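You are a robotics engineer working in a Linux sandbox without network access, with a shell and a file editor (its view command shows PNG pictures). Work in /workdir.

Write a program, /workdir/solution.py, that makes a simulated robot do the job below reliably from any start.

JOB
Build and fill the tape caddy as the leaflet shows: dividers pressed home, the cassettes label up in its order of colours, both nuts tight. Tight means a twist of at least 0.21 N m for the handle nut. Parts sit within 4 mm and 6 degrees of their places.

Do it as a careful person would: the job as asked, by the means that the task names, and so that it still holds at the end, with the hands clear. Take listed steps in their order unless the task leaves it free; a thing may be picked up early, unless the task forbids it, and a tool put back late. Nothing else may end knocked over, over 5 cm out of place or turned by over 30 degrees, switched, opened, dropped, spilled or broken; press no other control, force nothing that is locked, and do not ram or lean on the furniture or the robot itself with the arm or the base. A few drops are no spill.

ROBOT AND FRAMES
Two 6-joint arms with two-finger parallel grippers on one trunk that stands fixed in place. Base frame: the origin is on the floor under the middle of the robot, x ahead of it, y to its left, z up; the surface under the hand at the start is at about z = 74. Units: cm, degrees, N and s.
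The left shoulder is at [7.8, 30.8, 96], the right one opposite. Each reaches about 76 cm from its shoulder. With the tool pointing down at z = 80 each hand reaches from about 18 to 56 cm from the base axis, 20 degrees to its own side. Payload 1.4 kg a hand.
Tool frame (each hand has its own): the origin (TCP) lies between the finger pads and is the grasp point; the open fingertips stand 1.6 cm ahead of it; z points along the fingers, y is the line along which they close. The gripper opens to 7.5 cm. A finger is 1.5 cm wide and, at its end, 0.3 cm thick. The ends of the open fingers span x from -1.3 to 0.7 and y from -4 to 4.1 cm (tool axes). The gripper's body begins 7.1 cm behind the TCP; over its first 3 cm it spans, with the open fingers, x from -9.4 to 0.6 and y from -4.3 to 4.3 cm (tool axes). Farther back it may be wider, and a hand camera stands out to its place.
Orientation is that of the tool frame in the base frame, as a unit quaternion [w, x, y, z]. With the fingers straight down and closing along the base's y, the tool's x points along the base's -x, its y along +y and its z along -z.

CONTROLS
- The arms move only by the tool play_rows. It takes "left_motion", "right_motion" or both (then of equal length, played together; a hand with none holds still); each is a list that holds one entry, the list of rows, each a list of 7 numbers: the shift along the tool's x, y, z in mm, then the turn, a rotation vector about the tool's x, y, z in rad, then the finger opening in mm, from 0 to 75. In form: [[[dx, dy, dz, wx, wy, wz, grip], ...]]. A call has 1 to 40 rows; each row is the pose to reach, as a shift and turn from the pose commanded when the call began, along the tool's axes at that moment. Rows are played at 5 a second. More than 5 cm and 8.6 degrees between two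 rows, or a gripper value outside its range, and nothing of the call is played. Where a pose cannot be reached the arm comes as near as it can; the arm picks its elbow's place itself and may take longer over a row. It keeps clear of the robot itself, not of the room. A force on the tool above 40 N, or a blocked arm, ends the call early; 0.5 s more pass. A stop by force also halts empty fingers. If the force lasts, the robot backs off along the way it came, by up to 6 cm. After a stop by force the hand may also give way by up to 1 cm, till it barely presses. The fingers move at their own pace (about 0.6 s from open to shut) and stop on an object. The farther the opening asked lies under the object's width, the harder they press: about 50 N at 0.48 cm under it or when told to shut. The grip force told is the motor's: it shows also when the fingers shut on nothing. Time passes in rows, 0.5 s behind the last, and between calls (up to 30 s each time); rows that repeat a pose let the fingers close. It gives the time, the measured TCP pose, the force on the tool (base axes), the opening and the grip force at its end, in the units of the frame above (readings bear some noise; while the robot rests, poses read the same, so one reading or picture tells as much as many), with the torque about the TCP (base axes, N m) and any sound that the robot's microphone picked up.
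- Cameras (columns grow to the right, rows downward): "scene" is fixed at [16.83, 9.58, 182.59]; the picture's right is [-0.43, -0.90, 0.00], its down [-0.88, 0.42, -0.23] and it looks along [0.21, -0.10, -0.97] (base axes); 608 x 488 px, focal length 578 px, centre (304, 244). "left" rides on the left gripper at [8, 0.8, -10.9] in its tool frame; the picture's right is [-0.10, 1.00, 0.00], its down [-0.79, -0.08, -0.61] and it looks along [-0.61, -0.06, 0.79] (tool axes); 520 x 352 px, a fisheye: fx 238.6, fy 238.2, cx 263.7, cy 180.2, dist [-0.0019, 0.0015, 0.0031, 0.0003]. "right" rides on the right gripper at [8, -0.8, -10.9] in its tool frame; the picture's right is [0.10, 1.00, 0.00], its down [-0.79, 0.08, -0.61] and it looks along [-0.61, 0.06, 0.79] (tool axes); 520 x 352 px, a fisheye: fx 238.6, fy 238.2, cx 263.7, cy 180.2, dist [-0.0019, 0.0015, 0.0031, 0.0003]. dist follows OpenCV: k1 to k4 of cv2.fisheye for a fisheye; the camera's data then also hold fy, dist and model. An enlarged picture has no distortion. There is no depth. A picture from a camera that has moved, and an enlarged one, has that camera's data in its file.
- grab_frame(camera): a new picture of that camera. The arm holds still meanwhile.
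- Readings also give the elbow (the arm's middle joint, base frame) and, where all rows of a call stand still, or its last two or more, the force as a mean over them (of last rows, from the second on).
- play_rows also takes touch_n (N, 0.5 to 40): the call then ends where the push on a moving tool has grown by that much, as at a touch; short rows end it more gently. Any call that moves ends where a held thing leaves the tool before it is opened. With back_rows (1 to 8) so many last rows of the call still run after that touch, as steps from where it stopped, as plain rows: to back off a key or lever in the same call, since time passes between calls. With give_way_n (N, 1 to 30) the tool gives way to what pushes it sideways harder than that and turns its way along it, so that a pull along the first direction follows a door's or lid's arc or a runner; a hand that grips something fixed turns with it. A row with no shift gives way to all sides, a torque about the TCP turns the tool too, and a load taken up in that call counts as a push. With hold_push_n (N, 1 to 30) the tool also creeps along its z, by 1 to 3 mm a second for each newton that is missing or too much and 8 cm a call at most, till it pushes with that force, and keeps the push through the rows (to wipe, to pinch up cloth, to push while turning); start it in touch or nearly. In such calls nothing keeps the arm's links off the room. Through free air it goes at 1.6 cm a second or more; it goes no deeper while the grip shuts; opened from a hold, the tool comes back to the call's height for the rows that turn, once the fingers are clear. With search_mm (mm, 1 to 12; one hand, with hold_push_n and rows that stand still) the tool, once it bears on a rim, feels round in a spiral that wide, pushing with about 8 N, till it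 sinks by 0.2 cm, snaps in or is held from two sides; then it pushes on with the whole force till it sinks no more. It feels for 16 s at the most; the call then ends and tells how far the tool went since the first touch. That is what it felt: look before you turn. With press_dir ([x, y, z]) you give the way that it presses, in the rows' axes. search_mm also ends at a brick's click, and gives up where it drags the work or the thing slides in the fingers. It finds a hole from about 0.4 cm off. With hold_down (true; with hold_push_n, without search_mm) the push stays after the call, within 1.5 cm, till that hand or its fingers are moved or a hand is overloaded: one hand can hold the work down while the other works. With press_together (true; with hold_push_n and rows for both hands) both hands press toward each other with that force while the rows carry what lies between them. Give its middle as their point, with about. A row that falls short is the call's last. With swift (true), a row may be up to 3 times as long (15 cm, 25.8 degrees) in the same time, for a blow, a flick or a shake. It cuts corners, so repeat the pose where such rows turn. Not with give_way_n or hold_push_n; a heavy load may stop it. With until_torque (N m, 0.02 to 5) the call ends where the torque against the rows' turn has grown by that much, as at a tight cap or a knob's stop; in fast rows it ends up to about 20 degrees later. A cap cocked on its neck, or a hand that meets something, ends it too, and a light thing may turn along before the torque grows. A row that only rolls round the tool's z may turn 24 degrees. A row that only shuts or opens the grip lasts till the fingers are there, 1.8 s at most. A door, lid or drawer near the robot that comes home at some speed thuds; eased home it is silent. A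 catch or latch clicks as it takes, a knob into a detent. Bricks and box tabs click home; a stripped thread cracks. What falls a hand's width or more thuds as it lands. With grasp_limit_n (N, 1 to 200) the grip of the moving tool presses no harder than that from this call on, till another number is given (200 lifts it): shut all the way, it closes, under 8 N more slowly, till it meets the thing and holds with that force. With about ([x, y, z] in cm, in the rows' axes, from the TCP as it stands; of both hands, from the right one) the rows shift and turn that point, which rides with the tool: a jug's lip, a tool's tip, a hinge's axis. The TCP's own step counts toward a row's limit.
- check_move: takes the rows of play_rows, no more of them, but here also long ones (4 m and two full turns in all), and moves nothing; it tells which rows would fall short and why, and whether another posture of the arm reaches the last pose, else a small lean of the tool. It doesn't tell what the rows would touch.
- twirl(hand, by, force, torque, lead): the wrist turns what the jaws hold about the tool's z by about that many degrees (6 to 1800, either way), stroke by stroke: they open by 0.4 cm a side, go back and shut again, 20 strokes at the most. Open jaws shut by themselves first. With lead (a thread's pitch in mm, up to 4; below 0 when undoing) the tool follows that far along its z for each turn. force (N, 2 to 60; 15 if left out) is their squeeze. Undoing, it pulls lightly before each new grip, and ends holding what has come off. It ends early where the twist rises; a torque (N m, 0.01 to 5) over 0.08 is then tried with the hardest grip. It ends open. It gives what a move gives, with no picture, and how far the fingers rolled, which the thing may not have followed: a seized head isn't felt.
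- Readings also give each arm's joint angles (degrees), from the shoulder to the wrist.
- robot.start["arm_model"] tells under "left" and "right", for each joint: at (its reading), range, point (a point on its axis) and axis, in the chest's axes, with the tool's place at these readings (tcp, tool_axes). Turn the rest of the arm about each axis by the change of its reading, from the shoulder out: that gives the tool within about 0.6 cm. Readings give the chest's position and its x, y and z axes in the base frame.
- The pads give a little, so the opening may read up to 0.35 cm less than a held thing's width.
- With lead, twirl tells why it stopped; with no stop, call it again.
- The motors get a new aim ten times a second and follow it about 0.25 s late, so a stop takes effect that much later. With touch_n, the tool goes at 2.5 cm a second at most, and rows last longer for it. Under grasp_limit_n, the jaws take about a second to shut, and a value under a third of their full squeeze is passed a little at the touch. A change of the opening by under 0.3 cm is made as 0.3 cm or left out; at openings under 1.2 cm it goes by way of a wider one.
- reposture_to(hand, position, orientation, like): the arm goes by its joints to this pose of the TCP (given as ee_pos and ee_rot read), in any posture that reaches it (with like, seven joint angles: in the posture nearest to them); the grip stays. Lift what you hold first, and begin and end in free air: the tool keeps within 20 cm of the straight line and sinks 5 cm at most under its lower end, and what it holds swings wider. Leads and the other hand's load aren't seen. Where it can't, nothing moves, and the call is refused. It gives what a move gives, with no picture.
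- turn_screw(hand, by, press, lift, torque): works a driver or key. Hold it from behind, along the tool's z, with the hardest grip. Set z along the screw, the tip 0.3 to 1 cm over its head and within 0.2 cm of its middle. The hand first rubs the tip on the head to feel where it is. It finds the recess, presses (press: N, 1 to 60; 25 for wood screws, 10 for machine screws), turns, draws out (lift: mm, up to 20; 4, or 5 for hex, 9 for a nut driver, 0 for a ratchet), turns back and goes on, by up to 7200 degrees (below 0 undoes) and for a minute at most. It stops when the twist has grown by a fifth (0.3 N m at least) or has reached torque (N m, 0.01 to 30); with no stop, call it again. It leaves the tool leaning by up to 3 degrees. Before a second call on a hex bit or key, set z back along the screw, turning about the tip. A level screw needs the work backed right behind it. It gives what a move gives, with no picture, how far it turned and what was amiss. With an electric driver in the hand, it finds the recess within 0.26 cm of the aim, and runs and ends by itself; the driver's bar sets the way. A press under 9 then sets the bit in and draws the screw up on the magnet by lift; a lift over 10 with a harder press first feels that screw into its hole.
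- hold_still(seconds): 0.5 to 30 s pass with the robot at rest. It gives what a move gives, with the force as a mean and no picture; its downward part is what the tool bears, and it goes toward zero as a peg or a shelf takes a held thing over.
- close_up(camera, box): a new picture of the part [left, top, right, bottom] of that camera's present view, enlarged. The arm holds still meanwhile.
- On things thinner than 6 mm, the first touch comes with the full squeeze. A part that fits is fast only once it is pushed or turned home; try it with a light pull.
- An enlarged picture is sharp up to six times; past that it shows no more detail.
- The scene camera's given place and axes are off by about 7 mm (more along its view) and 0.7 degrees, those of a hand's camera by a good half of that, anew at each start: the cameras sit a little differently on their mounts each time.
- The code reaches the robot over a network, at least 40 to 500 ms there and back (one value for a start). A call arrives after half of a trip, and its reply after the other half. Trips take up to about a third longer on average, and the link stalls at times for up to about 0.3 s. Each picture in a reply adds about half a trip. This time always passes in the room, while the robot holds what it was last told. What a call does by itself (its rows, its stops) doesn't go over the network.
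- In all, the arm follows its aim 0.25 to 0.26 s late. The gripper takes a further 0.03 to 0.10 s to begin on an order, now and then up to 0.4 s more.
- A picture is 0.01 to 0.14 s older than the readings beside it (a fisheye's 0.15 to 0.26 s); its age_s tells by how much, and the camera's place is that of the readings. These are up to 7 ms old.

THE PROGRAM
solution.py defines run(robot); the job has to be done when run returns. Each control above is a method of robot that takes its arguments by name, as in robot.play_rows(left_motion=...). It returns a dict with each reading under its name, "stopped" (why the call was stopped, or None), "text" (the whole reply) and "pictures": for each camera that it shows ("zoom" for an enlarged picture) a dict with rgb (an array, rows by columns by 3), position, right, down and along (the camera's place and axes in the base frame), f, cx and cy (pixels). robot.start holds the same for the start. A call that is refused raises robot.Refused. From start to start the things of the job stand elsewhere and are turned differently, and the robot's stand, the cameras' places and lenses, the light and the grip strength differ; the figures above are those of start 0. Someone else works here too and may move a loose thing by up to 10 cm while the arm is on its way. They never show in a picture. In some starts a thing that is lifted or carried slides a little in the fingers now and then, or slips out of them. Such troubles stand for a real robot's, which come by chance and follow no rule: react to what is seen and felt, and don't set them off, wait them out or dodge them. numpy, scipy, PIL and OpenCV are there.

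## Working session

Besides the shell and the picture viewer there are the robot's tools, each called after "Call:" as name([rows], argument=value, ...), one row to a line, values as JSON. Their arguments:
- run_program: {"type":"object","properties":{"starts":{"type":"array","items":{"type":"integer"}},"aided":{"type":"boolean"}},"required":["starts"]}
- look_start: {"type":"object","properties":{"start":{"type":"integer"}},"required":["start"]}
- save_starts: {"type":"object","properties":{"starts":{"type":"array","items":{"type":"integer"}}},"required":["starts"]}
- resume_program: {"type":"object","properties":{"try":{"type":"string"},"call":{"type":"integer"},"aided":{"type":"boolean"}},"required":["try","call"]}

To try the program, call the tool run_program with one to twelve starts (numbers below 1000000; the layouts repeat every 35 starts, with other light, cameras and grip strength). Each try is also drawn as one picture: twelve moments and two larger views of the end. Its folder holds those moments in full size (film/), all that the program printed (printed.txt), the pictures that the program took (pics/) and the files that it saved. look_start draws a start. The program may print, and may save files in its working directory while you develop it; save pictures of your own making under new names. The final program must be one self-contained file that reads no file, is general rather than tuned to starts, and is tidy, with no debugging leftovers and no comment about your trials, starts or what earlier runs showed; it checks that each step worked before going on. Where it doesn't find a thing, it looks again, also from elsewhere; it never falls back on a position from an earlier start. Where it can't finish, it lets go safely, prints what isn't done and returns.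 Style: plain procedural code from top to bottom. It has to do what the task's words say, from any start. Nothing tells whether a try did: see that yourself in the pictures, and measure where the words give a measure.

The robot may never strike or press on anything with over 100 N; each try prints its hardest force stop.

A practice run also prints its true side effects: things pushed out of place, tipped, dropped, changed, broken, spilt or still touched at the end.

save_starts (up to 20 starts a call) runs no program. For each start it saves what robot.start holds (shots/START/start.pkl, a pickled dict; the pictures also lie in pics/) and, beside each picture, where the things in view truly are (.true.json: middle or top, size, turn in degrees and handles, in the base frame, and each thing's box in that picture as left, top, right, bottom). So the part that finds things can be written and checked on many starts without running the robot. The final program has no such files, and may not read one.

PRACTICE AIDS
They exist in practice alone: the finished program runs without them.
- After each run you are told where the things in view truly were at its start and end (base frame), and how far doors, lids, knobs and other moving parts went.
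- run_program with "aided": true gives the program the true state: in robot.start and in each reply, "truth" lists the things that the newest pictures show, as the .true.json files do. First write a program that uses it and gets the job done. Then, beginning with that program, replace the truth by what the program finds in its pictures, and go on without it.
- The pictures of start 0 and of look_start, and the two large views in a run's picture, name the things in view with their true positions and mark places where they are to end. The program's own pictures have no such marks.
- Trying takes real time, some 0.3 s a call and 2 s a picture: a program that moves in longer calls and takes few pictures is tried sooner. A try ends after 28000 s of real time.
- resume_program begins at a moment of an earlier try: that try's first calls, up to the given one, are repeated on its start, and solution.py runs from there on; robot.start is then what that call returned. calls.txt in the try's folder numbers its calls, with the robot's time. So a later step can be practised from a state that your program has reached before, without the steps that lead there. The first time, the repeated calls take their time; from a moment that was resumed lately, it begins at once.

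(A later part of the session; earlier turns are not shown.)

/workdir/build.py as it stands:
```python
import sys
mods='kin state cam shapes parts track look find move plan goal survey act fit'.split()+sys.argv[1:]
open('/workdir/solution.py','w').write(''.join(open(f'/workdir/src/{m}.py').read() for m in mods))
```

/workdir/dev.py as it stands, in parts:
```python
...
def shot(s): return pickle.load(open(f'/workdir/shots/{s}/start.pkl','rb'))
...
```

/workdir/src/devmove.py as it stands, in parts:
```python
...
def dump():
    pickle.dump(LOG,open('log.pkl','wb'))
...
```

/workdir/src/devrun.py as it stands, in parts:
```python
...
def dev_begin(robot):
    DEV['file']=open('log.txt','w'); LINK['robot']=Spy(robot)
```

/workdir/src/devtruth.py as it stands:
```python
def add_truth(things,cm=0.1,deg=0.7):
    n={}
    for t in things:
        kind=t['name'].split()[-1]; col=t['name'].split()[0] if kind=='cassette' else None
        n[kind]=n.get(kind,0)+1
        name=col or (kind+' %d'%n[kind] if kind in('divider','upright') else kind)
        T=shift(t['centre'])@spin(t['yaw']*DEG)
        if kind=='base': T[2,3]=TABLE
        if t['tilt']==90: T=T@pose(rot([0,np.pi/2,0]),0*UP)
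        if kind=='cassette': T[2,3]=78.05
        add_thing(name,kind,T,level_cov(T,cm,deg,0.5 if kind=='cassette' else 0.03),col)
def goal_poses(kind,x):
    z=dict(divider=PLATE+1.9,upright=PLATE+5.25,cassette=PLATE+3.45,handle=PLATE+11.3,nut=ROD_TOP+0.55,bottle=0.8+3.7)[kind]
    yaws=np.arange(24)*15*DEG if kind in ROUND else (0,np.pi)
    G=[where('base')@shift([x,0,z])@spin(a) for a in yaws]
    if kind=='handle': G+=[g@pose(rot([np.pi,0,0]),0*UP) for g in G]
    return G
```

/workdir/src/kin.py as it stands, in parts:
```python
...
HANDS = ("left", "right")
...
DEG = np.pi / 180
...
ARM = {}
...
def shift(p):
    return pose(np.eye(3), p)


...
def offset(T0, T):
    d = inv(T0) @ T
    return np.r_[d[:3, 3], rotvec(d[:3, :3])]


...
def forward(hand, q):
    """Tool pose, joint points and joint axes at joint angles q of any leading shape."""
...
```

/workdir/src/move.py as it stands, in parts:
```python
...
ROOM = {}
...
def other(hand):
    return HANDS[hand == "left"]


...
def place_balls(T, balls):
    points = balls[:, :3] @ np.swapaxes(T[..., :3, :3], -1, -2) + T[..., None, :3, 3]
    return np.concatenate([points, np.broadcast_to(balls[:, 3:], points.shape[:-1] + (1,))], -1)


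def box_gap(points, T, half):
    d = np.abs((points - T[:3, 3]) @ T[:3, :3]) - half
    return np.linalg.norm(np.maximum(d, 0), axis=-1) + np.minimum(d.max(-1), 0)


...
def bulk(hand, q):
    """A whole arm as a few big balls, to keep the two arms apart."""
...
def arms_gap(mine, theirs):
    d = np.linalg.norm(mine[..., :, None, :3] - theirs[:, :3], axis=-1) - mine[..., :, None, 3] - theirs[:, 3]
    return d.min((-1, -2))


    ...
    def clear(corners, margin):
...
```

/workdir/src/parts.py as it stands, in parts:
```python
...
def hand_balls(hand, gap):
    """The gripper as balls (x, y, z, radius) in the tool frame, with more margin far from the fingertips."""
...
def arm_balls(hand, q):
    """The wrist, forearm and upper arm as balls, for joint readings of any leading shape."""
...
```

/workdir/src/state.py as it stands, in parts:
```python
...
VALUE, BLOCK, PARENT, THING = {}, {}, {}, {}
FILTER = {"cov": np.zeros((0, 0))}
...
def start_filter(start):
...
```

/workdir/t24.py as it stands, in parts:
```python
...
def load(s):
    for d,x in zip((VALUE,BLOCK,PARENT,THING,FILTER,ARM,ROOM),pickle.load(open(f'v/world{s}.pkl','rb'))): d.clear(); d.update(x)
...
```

View /workdir/v/m.jpg

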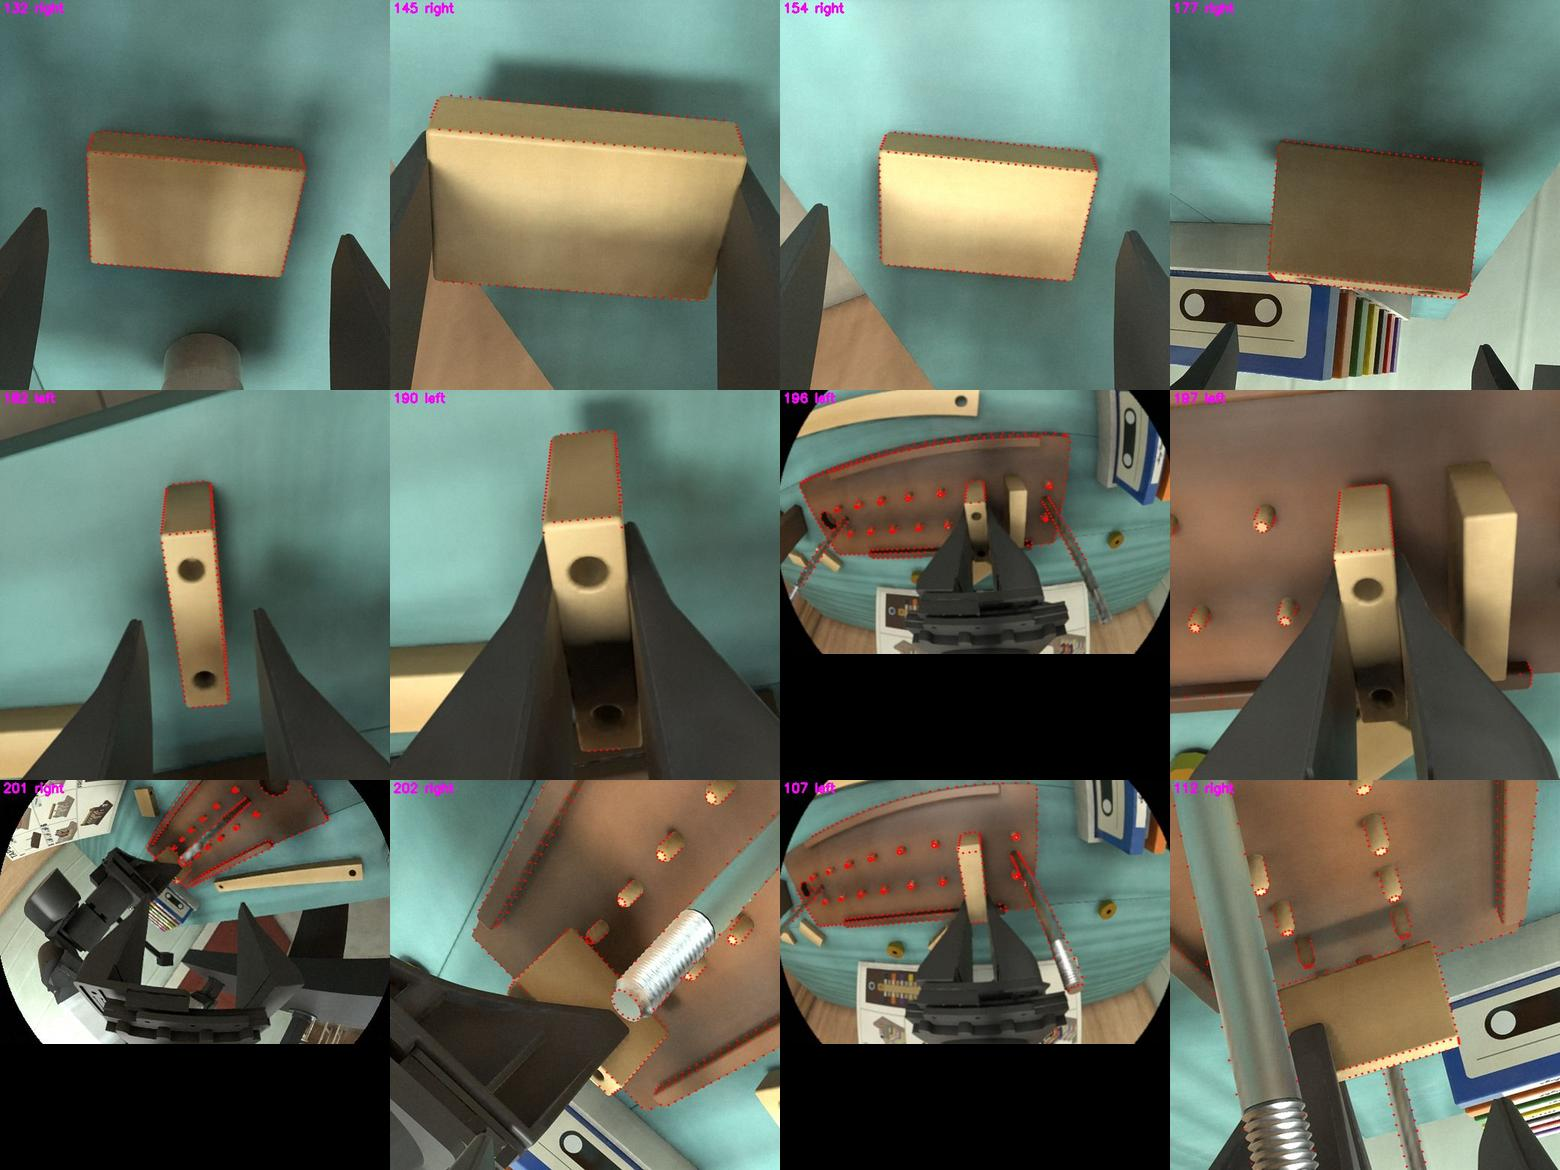

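```bash
cd /workdir && ls runs/015_start0/pics | head -100 | tr '\n' ' '; cat > t30.py <<'E'
exec(open('/workdir/dev.py').read())
for d,s in zip((VALUE,BLOCK,PARENT,THING,FILTER,ARM,ROOM),pickle.load(open('runs/015_start0/state0128.pkl','rb'))): d.clear(); d.update(s)
import glob
for f in sorted(glob.glob('runs/015_start0/pics/*.json')):
    j=json.load(open(f))
    if 'position' in j and abs(j['position'][1]+35)<14 and j['position'][2]<110:
        print(f,j['position'],j['along'])
E
python t30.py | head -20
```

```text
047_zoom.json 047_zoom.png 050_zoom.json 050_zoom.png 056_zoom.json 056_zoom.png 058_zoom.json 058_zoom.png 068_zoom.json 068_zoom.png 072_zoom.json 072_zoom.png 075_zoom.json 075_zoom.png 084_zoom.json 084_zoom.png 087_right.json 087_right.png 089_zoom.json 089_zoom.png 094_zoom.json 094_zoom.png 097_zoom.json 097_zoom.png 101_zoom.json 101_zoom.png 109_zoom.json 109_zoom.png 113_zoom.json 113_zoom.png 115_zoom.json 115_zoom.png 121_zoom.json 121_zoom.png 124_zoom.json 124_zoom.png 127_zoom.json 127_zoom.png 128_left.json 128_left.png 129_zoom.json 129_zoom.png 132_left.json 132_left.png 133_zoom.json 133_zoom.png 134_zoom.json 134_zoom.png 137_right.json 137_right.png 138_zoom.json 138_zoom.png 151_left.json 151_left.png 152_zoom.json 152_zoom.png 153_zoom.json 153_zoom.png 154_right.json 154_right.png 155_zoom.json 155_zoom.png 158_right.json 158_right.png 160_zoom.json 160_zoom.png 165_zoom.json 165_zoom.png 171_zoom.json 171_zoom.png 174_zoom.json 174_zoom.png 184_zoom.json 184_zoom.png 187_right.json 187_right.png 189_zoom.json 189_zoom.png 194_zoom.json 194_zoom.png 197_zoom.json 197_zoom.png 201_zoom.json 201_zoom.png 209_zoom.json 209_zoom.png 213_zoom.json 213_zoom.png 215_zoom.json 215_zoom.png 219_zoom.json 219_zoom.png 223_zoom.json 223_zoom.png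 226_zoom.json 226_zoom.png 227_left.json 227_left.png 228_zoom.json 228_zoom.png runs/015_start0/pics/050_zoom.json [20.66, -36.99, 91.33] [0.6976, 0.1875, -0.6915]
runs/015_start0/pics/056_zoom.json [36.1, -31.86, 98.73] [0.0713, 0.5828, -0.8094]
runs/015_start0/pics/058_zoom.json [38.02, -28.84, 96.36] [-0.0252, 0.5322, -0.8463]
runs/015_start0/pics/068_zoom.json [38.09, -28.84, 87.48] [-0.0239, 0.5286, -0.8485]
runs/015_start0/pics/072_zoom.json [38.11, -28.88, 90.84] [-0.0242, 0.5281, -0.8488]
runs/015_start0/pics/075_zoom.json [25.88, -36.29, 89.66] [0.3799, -0.3977, -0.8351]
runs/015_start0/pics/084_zoom.json [25.78, -36.44, 90.38] [0.3658, -0.394, -0.8431]
runs/015_start0/pics/087_right.json [28.71, -38.68, 92.32] [-0.002, -0.2499, -0.9682]
runs/015_start0/pics/089_zoom.json [27.57, -39.89, 90.84] [-0.0297, -0.0963, -0.9949]
runs/015_start0/pics/094_zoom.json [27.67, -40.1, 88.9] [-0.0255, -0.0797, -0.9965]
runs/015_start0/pics/097_zoom.json [27.73, -39.93, 91.6] [-0.0202, -0.0842, -0.9962]
runs/015_start0/pics/158_right.json [29.78, -39.87, 96.34] [0.0972, 0.5928, -0.7995]
runs/015_start0/pics/160_zoom.json [29.51, -39.94, 89.82] [0.0983, 0.5928, -0.7993]
runs/015_start0/pics/165_zoom.json [29.6, -39.88, 87.04] [0.0966, 0.5874, -0.8035]
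runs/015_start0/pics/171_zoom.json [29.35, -39.79, 90.48] [0.0939, 0.5871, -0.8041]
runs/015_start0/pics/174_zoom.json [32.54, -27.92, 89.18] [-0.2549, -0.5611, -0.7875]
runs/015_start0/pics/184_zoom.json [32.88, -27.81, 89.69] [-0.2613, -0.5505, -0.7928]
runs/015_start0/pics/187_right.json [30.83, -33.42, 93.33] [-0.1262, -0.2231, -0.9666]
runs/015_start0/pics/189_zoom.json [28.16, -35.43, 91.43] [-0.0035, -0.0981, -0.9952]
runs/015_start0/pics/194_zoom.json [28.17, -35.53, 88.82] [0.0027, -0.0909, -0.9959]
```

View /workdir/runs/015_start0/film.png

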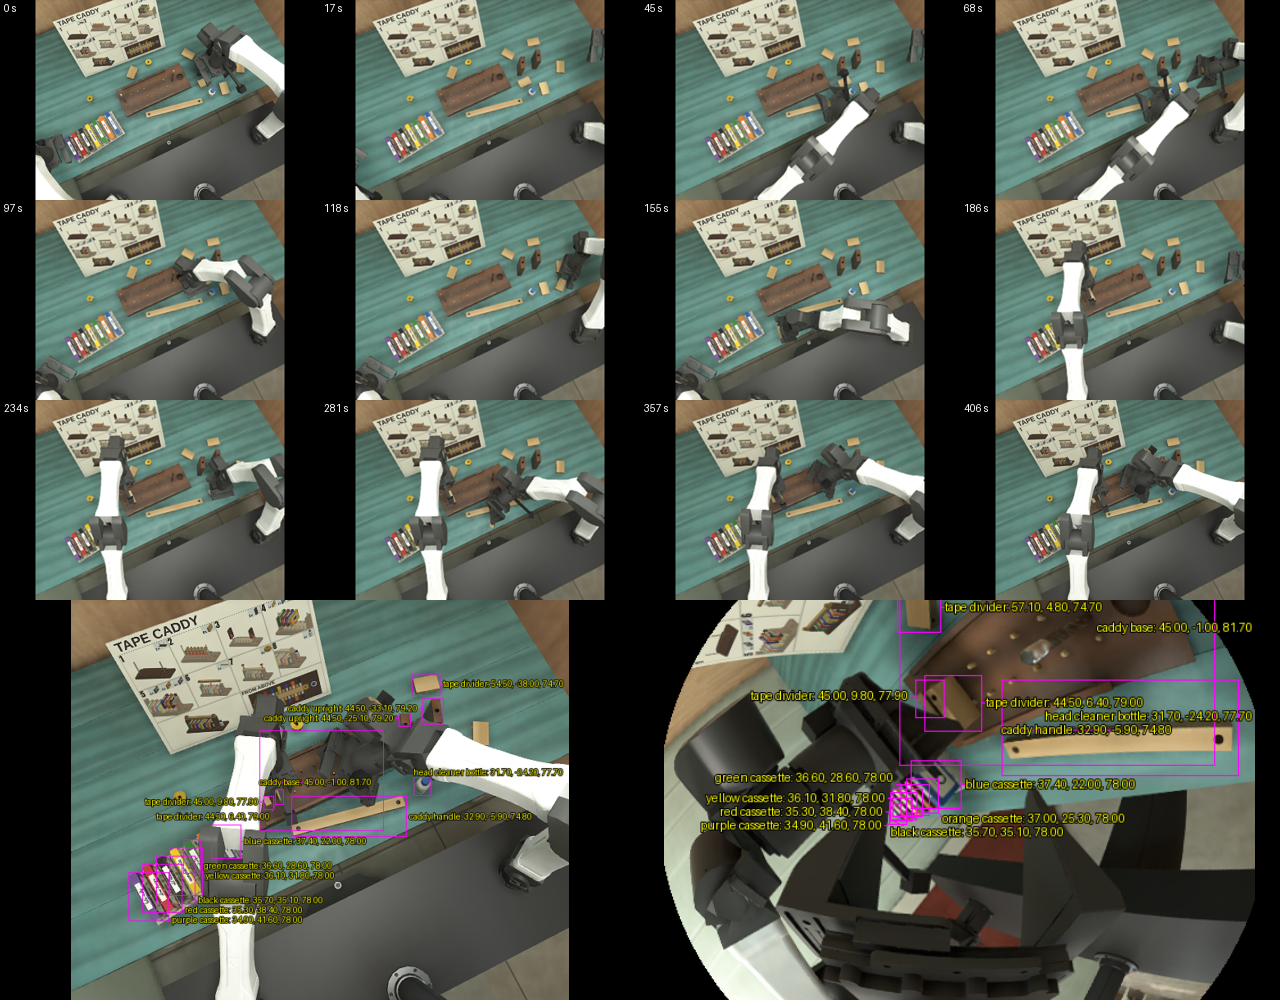

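```bash
cd /workdir && cat > t30.py <<'E'
exec(open('/workdir/dev.py').read())
for d,s in zip((VALUE,BLOCK,PARENT,THING,FILTER,ARM,ROOM),pickle.load(open('runs/015_start0/state0128.pkl','rb'))): d.clear(); d.update(s)
print(np.degrees(ARM['right']['range']).T, ARM['right']['foot'], ARM['right']['out'], ARM['right']['height'],ARM['right']['upper'],ARM['right']['fore'],ARM['right']['drop'],ARM['right']['wrist'])
for n in ('094','097','174'):
    j=json.load(open(f'runs/015_start0/pics/{n}_zoom.json'))
    print(j.keys()) if n=='094' else 0
E
python t30.py; cat runs/015_start0/pics/097_zoom.json; sed -n 1,60p src/coll.py | cut -c1-200 | head -30; cat runs/015_start0/printed.txt | tail -5
```

```text
[[-148.  -88.    2.  -88.    2. -118.]
 [ 173.  118.  175.   88.  178.  118.]] [  6.   -30.01  91.91] 1.9984994370777296 96.0 26.403958036627767 25.22364565244287 7.4094900076174595 [ -4.402   0.    -16.626]
dict_keys(['position', 'right', 'down', 'along', 'f', 'cx', 'cy', 'age_s'])
{"position": [27.73, -39.93, 91.6], "right": [0.6861, -0.726, 0.0474], "down": [-0.7273, -0.6826, 0.0724], "along": [-0.0202, -0.0842, -0.9962], "f": 914.5, "cx": 275.7, "cy": 366.1, "age_s": 0.19}

FINGER = [(1.6, -0.6, 0.3), (0.9, -1.2, 0.45), (0.2, -1.85, 0.6), (-0.6, -2.5, 0.75), (-1.6, -3.4, 1.1),
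          (-2.6, -4.3, 1.5), (-3.6, -5.5, 1.85), (-4.4, -7.2, 2.15), (-4.9, -9.4, 2.5), (-6.7, -9.4, 2.5)]


def hand_balls(hand, gap):
    """The gripper as balls (x, y, z, radius) in the tool frame; the fingers come first."""
    balls = []
    for z, back, thick in FINGER:
        for x in np.linspace(back, 0.6, int((0.6 - back) / 1.1) + 2):
            balls += [(x, s * (gap / 2 + t), z, 0) for s in (-1, 1) for t in (0, thick)]
    balls += [(x, y, -7.7, 1.1) for x in np.linspace(-8.5, -0.3, 6) for y in np.linspace(-3.4, 3.4, 5)]
    balls += [(-4.4, 0, z, 3.1) for z in (-10.3, -12.3, -14.3)] + [(-8.2, 0, -9.6, 1.7)]
    side = 0.85 if hand == "left" else -0.85
    balls += [(x, side, -12.1, 0.7) for x in np.linspace(-1, 7, 7)] + [(8.6, side, -11.8, 1.55)]
    return np.array(balls)


def arm_balls(hand, q):
    """The wrist, forearm and elbow as balls in the base frame, for joint angles of any leading shape."""
    a = ARM[hand]
    az, pitch = q[..., 0] * a["side"], q[..., 1] + q[..., 2] + q[..., 3]

    def ray(angle):
        return np.stack([np.sin(angle) * np.cos(az), np.sin(angle) * np.sin(az), np.cos(angle)], -1)

    shoulder = [a["foot"][0], a["foot"][1], a["height"]] + a["out"] * ray(az * 0 + np.pi / 2)
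    elbow = shoulder + a["upper"] * ray(q[..., 1])
    fourth = elbow + a["fore"] * ray(q[..., 1] + q[..., 2] - a["bend"])
```

```bash
cd /workdir && cat > src/exp7.py <<'E'
def run(robot):
    dev_begin(robot); start_filter(robot.start); out=[]
    rng=np.random.default_rng(1)
    for hand in HANDS:
        C=ARM[hand]['command']; n=0
        while n<220:
            q=rng.uniform(ARM[hand]['range'][:,0],ARM[hand]['range'][:,1]); q[0]=rng.uniform(-125,95)*DEG
            T=forward(hand,q)[0]
            r=np.hypot(*(T[:2,3]-ARM[hand]['foot'][:2]))
            if not(75<T[2,3]<100 and T[2,2]<-0.1 and r<36 and T[0,3]>5): continue
            d=offset(C,T); n+=1
            try: rep=robot.check_move(**{hand+'_motion':[[[float(x) for x in (*(10*d[:3]),*d[3:],75)]]]})
            except robot.Refused as e: rep={'text':'REFUSED '+str(e)}
            out.append((hand,q,rep['text']))
    pickle.dump(out,open('probe.pkl','wb'))
E
python build.py devrun exp7
```

```text
(no output)
```

Call:
run_program(starts=[0])

```text
start 0: the program ran to its end; ended at 102 s after 440 calls; force stops 0; side effects: none; picture: runs/016_start0/film.png
truly, at the start (base frame, cm): caddy base middle [45.0, -1.0, 81.7], turned -90.0 degrees; caddy upright middle [44.5, -25.1, 79.2], turned -116.0 degrees; caddy upright middle [44.5, -33.1, 79.2], turned -112.0 degrees; caddy handle middle [32.9, -5.9, 74.8], turned 80.0 degrees; head cleaner bottle middle [31.7, -24.2, 77.7], turned -170.0 degrees; green cassette middle [36.6, 28.6, 78.0], turned -83.0 degrees; red cassette middle [35.3, 38.4, 78.0], turned -83.0 degrees; blue cassette middle [37.4, 22.0, 78.0], turned -83.0 degrees; yellow cassette middle [36.1, 31.8, 78.0], turned -83.0 degrees; purple cassette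 middle [34.9, 41.6, 78.0], turned -83.0 degrees; orange cassette middle [37.0, 25.3, 78.0], turned -83.0 degrees; black cassette middle [35.7, 35.1, 78.0], turned -83.0 degrees; tape divider middle [38.0, -24.4, 74.7], turned 0.0 degrees; tape divider middle [54.5, -38.0, 74.7], turned 166.0 degrees; tape divider middle [31.2, -31.5, 74.7], turned -102.0 degrees; tape divider middle [57.1, 4.8, 74.7], turned 44.0 degrees
truly, at the end (base frame, cm): caddy base middle [45.0, -1.0, 81.7], turned -90.0 degrees; caddy upright middle [44.5, -25.1, 79.2], turned -116.0 degrees; caddy upright middle [44.5, -33.1, 79.2], turned -112.0 degrees; caddy handle middle [32.9, -5.9, 74.8], turned 80.0 degrees; head cleaner bottle middle [31.7, -24.2, 77.7], turned -170.0 degrees; green cassette middle [36.6, 28.6, 78.0], turned -83.0 degrees; red cassette middle [35.3, 38.4, 78.0], turned -83.0 degrees; blue cassette middle [37.4, 22.0, 78.0], turned -83.0 degrees; yellow cassette middle [36.1, 31.8, 78.0], turned -83.0 degrees; purple cassette middle [34.9, 41.6, 78.0], turned -83.0 degrees; orange cassette middle [37.0, 25.3, 78.0], turned -83.0 degrees; black cassette middle [35.7, 35.1, 78.0], turned -83.0 degrees; tape divider middle [38.0, -24.4, 74.7], turned 0.0 degrees; tape divider middle [54.5, -38.0, 74.7], turned 166.0 degrees; tape divider middle [31.2, -31.5, 74.7], turned -102.0 degrees; tape divider middle [57.1, 4.8, 74.7], turned 44.0 degrees
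```

```bash
cd /workdir && cat > t31.py <<'E'
exec(open('/workdir/dev.py').read())
import re,collections
start_filter(shot(0))
out=pickle.load(open('runs/016_start0/probe.pkl','rb'))
cnt=collections.Counter(re.sub(r'[-\d.]+','#',t)[:130] for _,_,t in out)
for k,v in cnt.most_common(8): print(v,k)
rows=[]
for hand,q,t in out:
    T=forward(hand,q)[0]
    B=np.vstack([place_balls(T,hand_balls(hand,7.5)),arm_balls(hand,q)[:-2]])
    g=[(box_gap(B[:,:3],shift([4,0,85]),np.array([12,y,8.]))-B[:,3]).min() for y in (42,60)]
    a=ARM[hand]; own=np.array([[*a['foot'][:2],z,6.0] for z in (90,96)])
    up_=arm_balls(hand,q)[-4:]
    rows.append((('body' in t)*1+('itself' in t)*2+('own' in t)*4,*g,arms_gap(B[:-7],own),arms_gap(B[:-8],up_),arms_gap(B,bulk(other(hand),ARM[other(hand)]['joints'])),np.degrees(q[0]),np.degrees(q[2]),T[2,3]))
rows=np.array(rows); np.set_printoptions(precision=1)
bad=rows[rows[:,0]>0]; print(len(bad)); print(bad[np.argsort(-bad[:,2])][:25])
good=rows[rows[:,0]==0]; print(good[np.argsort(good[:,2])][:8])
E
python t31.py
```

```text
200 every row is in reach
103 right hand would fall short: row # (row #: the arm would meet the robot's body; short by # cm and # degrees; no clear posture reac
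100 left hand would fall short: row # (row #: the arm would meet the robot's body; short by # cm and # degrees; no clear posture reach
10 left hand would fall short: row # (row #: the arm would meet the robot's body; short by # cm and # degrees; another posture of the
10 right hand would fall short: row # (row #: the arm would meet the robot's body; short by # cm and # degrees; another posture of th
7 right hand would fall short: row # (row #: joint # at its end (# is at the shoulder); short by # cm and # degrees; no clear postur
5 left hand would fall short: row # (row #: joint # at its end (# is at the shoulder); short by # cm and # degrees; another posture 
4 left hand would fall short: row # (row #: joint # at its end (# is at the shoulder); short by # cm and # degrees; no clear posture
223
[[   1.     1.3    1.3   -1.2   -1.    43.2  -47.5  161.3   96.8]
 [   1.     1.3    1.3    0.3   -0.1   26.    74.8  137.5   98. ]
 [   1.     1.     1.    -1.8   -2.6   41.5   33.4  143.3   90. ]
 [   1.     0.7    0.7    3.7   -2.1   37.2  -32.2  143.9   97.8]
 [   1.     0.5    0.5   -0.2   -0.6   48.7  -23.5  135.3   95.6]
 [   1.     0.3    0.3   -2.7   -2.4   33.2 -105.4  158.7   98.7]
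 [   1.     0.2    0.2   11.1   15.8   47.7  -14.8  138.    75.7]
 [   1.     0.2    0.2    4.1    4.    30.3   24.5  157.8   97.8]
 [   1.     0.5   -0.1   -3.9   -1.3   52.4    0.2  153.6   96.3]
 [   1.    -0.4   -0.4   -2.    -2.9   38.8   89.   149.3   94.9]
 [   1.    -0.6   -0.6    2.8    2.1   24.5   47.   158.4   96.4]
 [   1.    -0.7   -0.7   -0.8   -3.4   35.1   75.   150.8   95.6]
 [   1.    -0.8   -0.8   -4.1   -4.3   29.1  -77.2  142.6   95.2]
 [   1.    -1.1   -1.1   -1.3   -2.2   52.     0.4  145.9   94.8]
 [   1.    -1.1   -1.1    5.5    9.9   45.7  -46.5  145.4   80.9]
 [   1.    -1.2   -1.2    5.5    6.8   49.3  -23.   121.6   75.3]
 [   1.    -1.2   -1.2    9.3   11.4   17.3   54.4  123.1   80.6]
 [   1.    -1.2   -1.2   -4.9   -4.2   35.5  -49.2  172.8   98.9]
 [   1.    -1.3   -1.3   -1.4   -2.2   50.7  -10.7  150.6   82.6]
 [   1.     0.3   -1.3    1.6    2.3   32.6  -55.7  167.4   95.4]
 [   1.    -1.3   -1.3   -0.2   -1.    40.    84.2  149.4   95.4]
 [   1.    -1.5   -1.5    0.7    1.4   32.5   92.2  162.3   99. ]
 [   1.    -1.4   -1.7   -2.5   -2.2   43.8  -34.6  147.1   94.6]
 [   1.    -1.8   -1.8    3.6    1.6   38.6    4.4  130.7   84.3]
 [   1.    -2.    -2.    -4.4   -4.6   41.7   57.8  146.4   93.3]]
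[[   0.   -10.1  -11.8   -1.4    6.6   42.9 -108.   165.2   80.3]
 [   0.    -1.   -11.3    8.7    8.1   60.3 -104.   161.9   84.9]
 [   0.   -10.7  -11.1    0.1    8.8   42.3 -112.7  173.4   76.7]
 [   0.    -5.7  -10.3    4.5   10.3   57.6  -92.6  151.1   76.8]
 [   0.    -0.7   -9.5    6.2    6.8   43.5  -56.7  166.9   81.4]
 [   0.    -2.9   -8.3    8.    13.2   65.3  -95.7  127.    75.5]
 [   0.     3.2   -8.2   15.    11.3   66.7  -98.   151.1   86.4]
 [   0.     2.3   -8.    10.6   12.5   54.7  -61.9  143.4   75.5]]
```

```bash
cd /workdir && cat >> t31.py <<'E'
print()
for ymax in (48,50,52,56,60):
    boxes=[(shift([4,0,85]),np.array([13.0,ymax,8.0]))]+[(shift([6,y,96]),np.array([9.0,9.0,9.0])) for y in (-30,30)]
    g=[]
    for hand,q,t in out:
        T=forward(hand,q)[0]
        B=np.vstack([place_balls(T,hand_balls(hand,7.5)),arm_balls(hand,q)[:5]])
        g.append(min((box_gap(B[:,:3],*b)-B[:,3]).min() for b in boxes))
    g=np.array(g); b=rows[:,0]>0
    print(ymax,np.sort(g[b])[::-1][:6],(g[~b]<0).sum(),(~b).sum())
E
python t31.py | tail -5
```

```text
48 [ 0.2 -0.  -0.6 -0.9 -1.2 -1.5] 124 217
50 [-0.6 -0.9 -1.2 -1.8 -2.  -2.1] 127 217
52 [-0.6 -0.9 -1.2 -2.1 -2.1 -2.2] 128 217
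56 [-0.6 -0.9 -1.2 -2.1 -2.1 -2.2] 132 217
60 [-0.6 -0.9 -1.2 -2.1 -2.1 -2.2] 133 217
```

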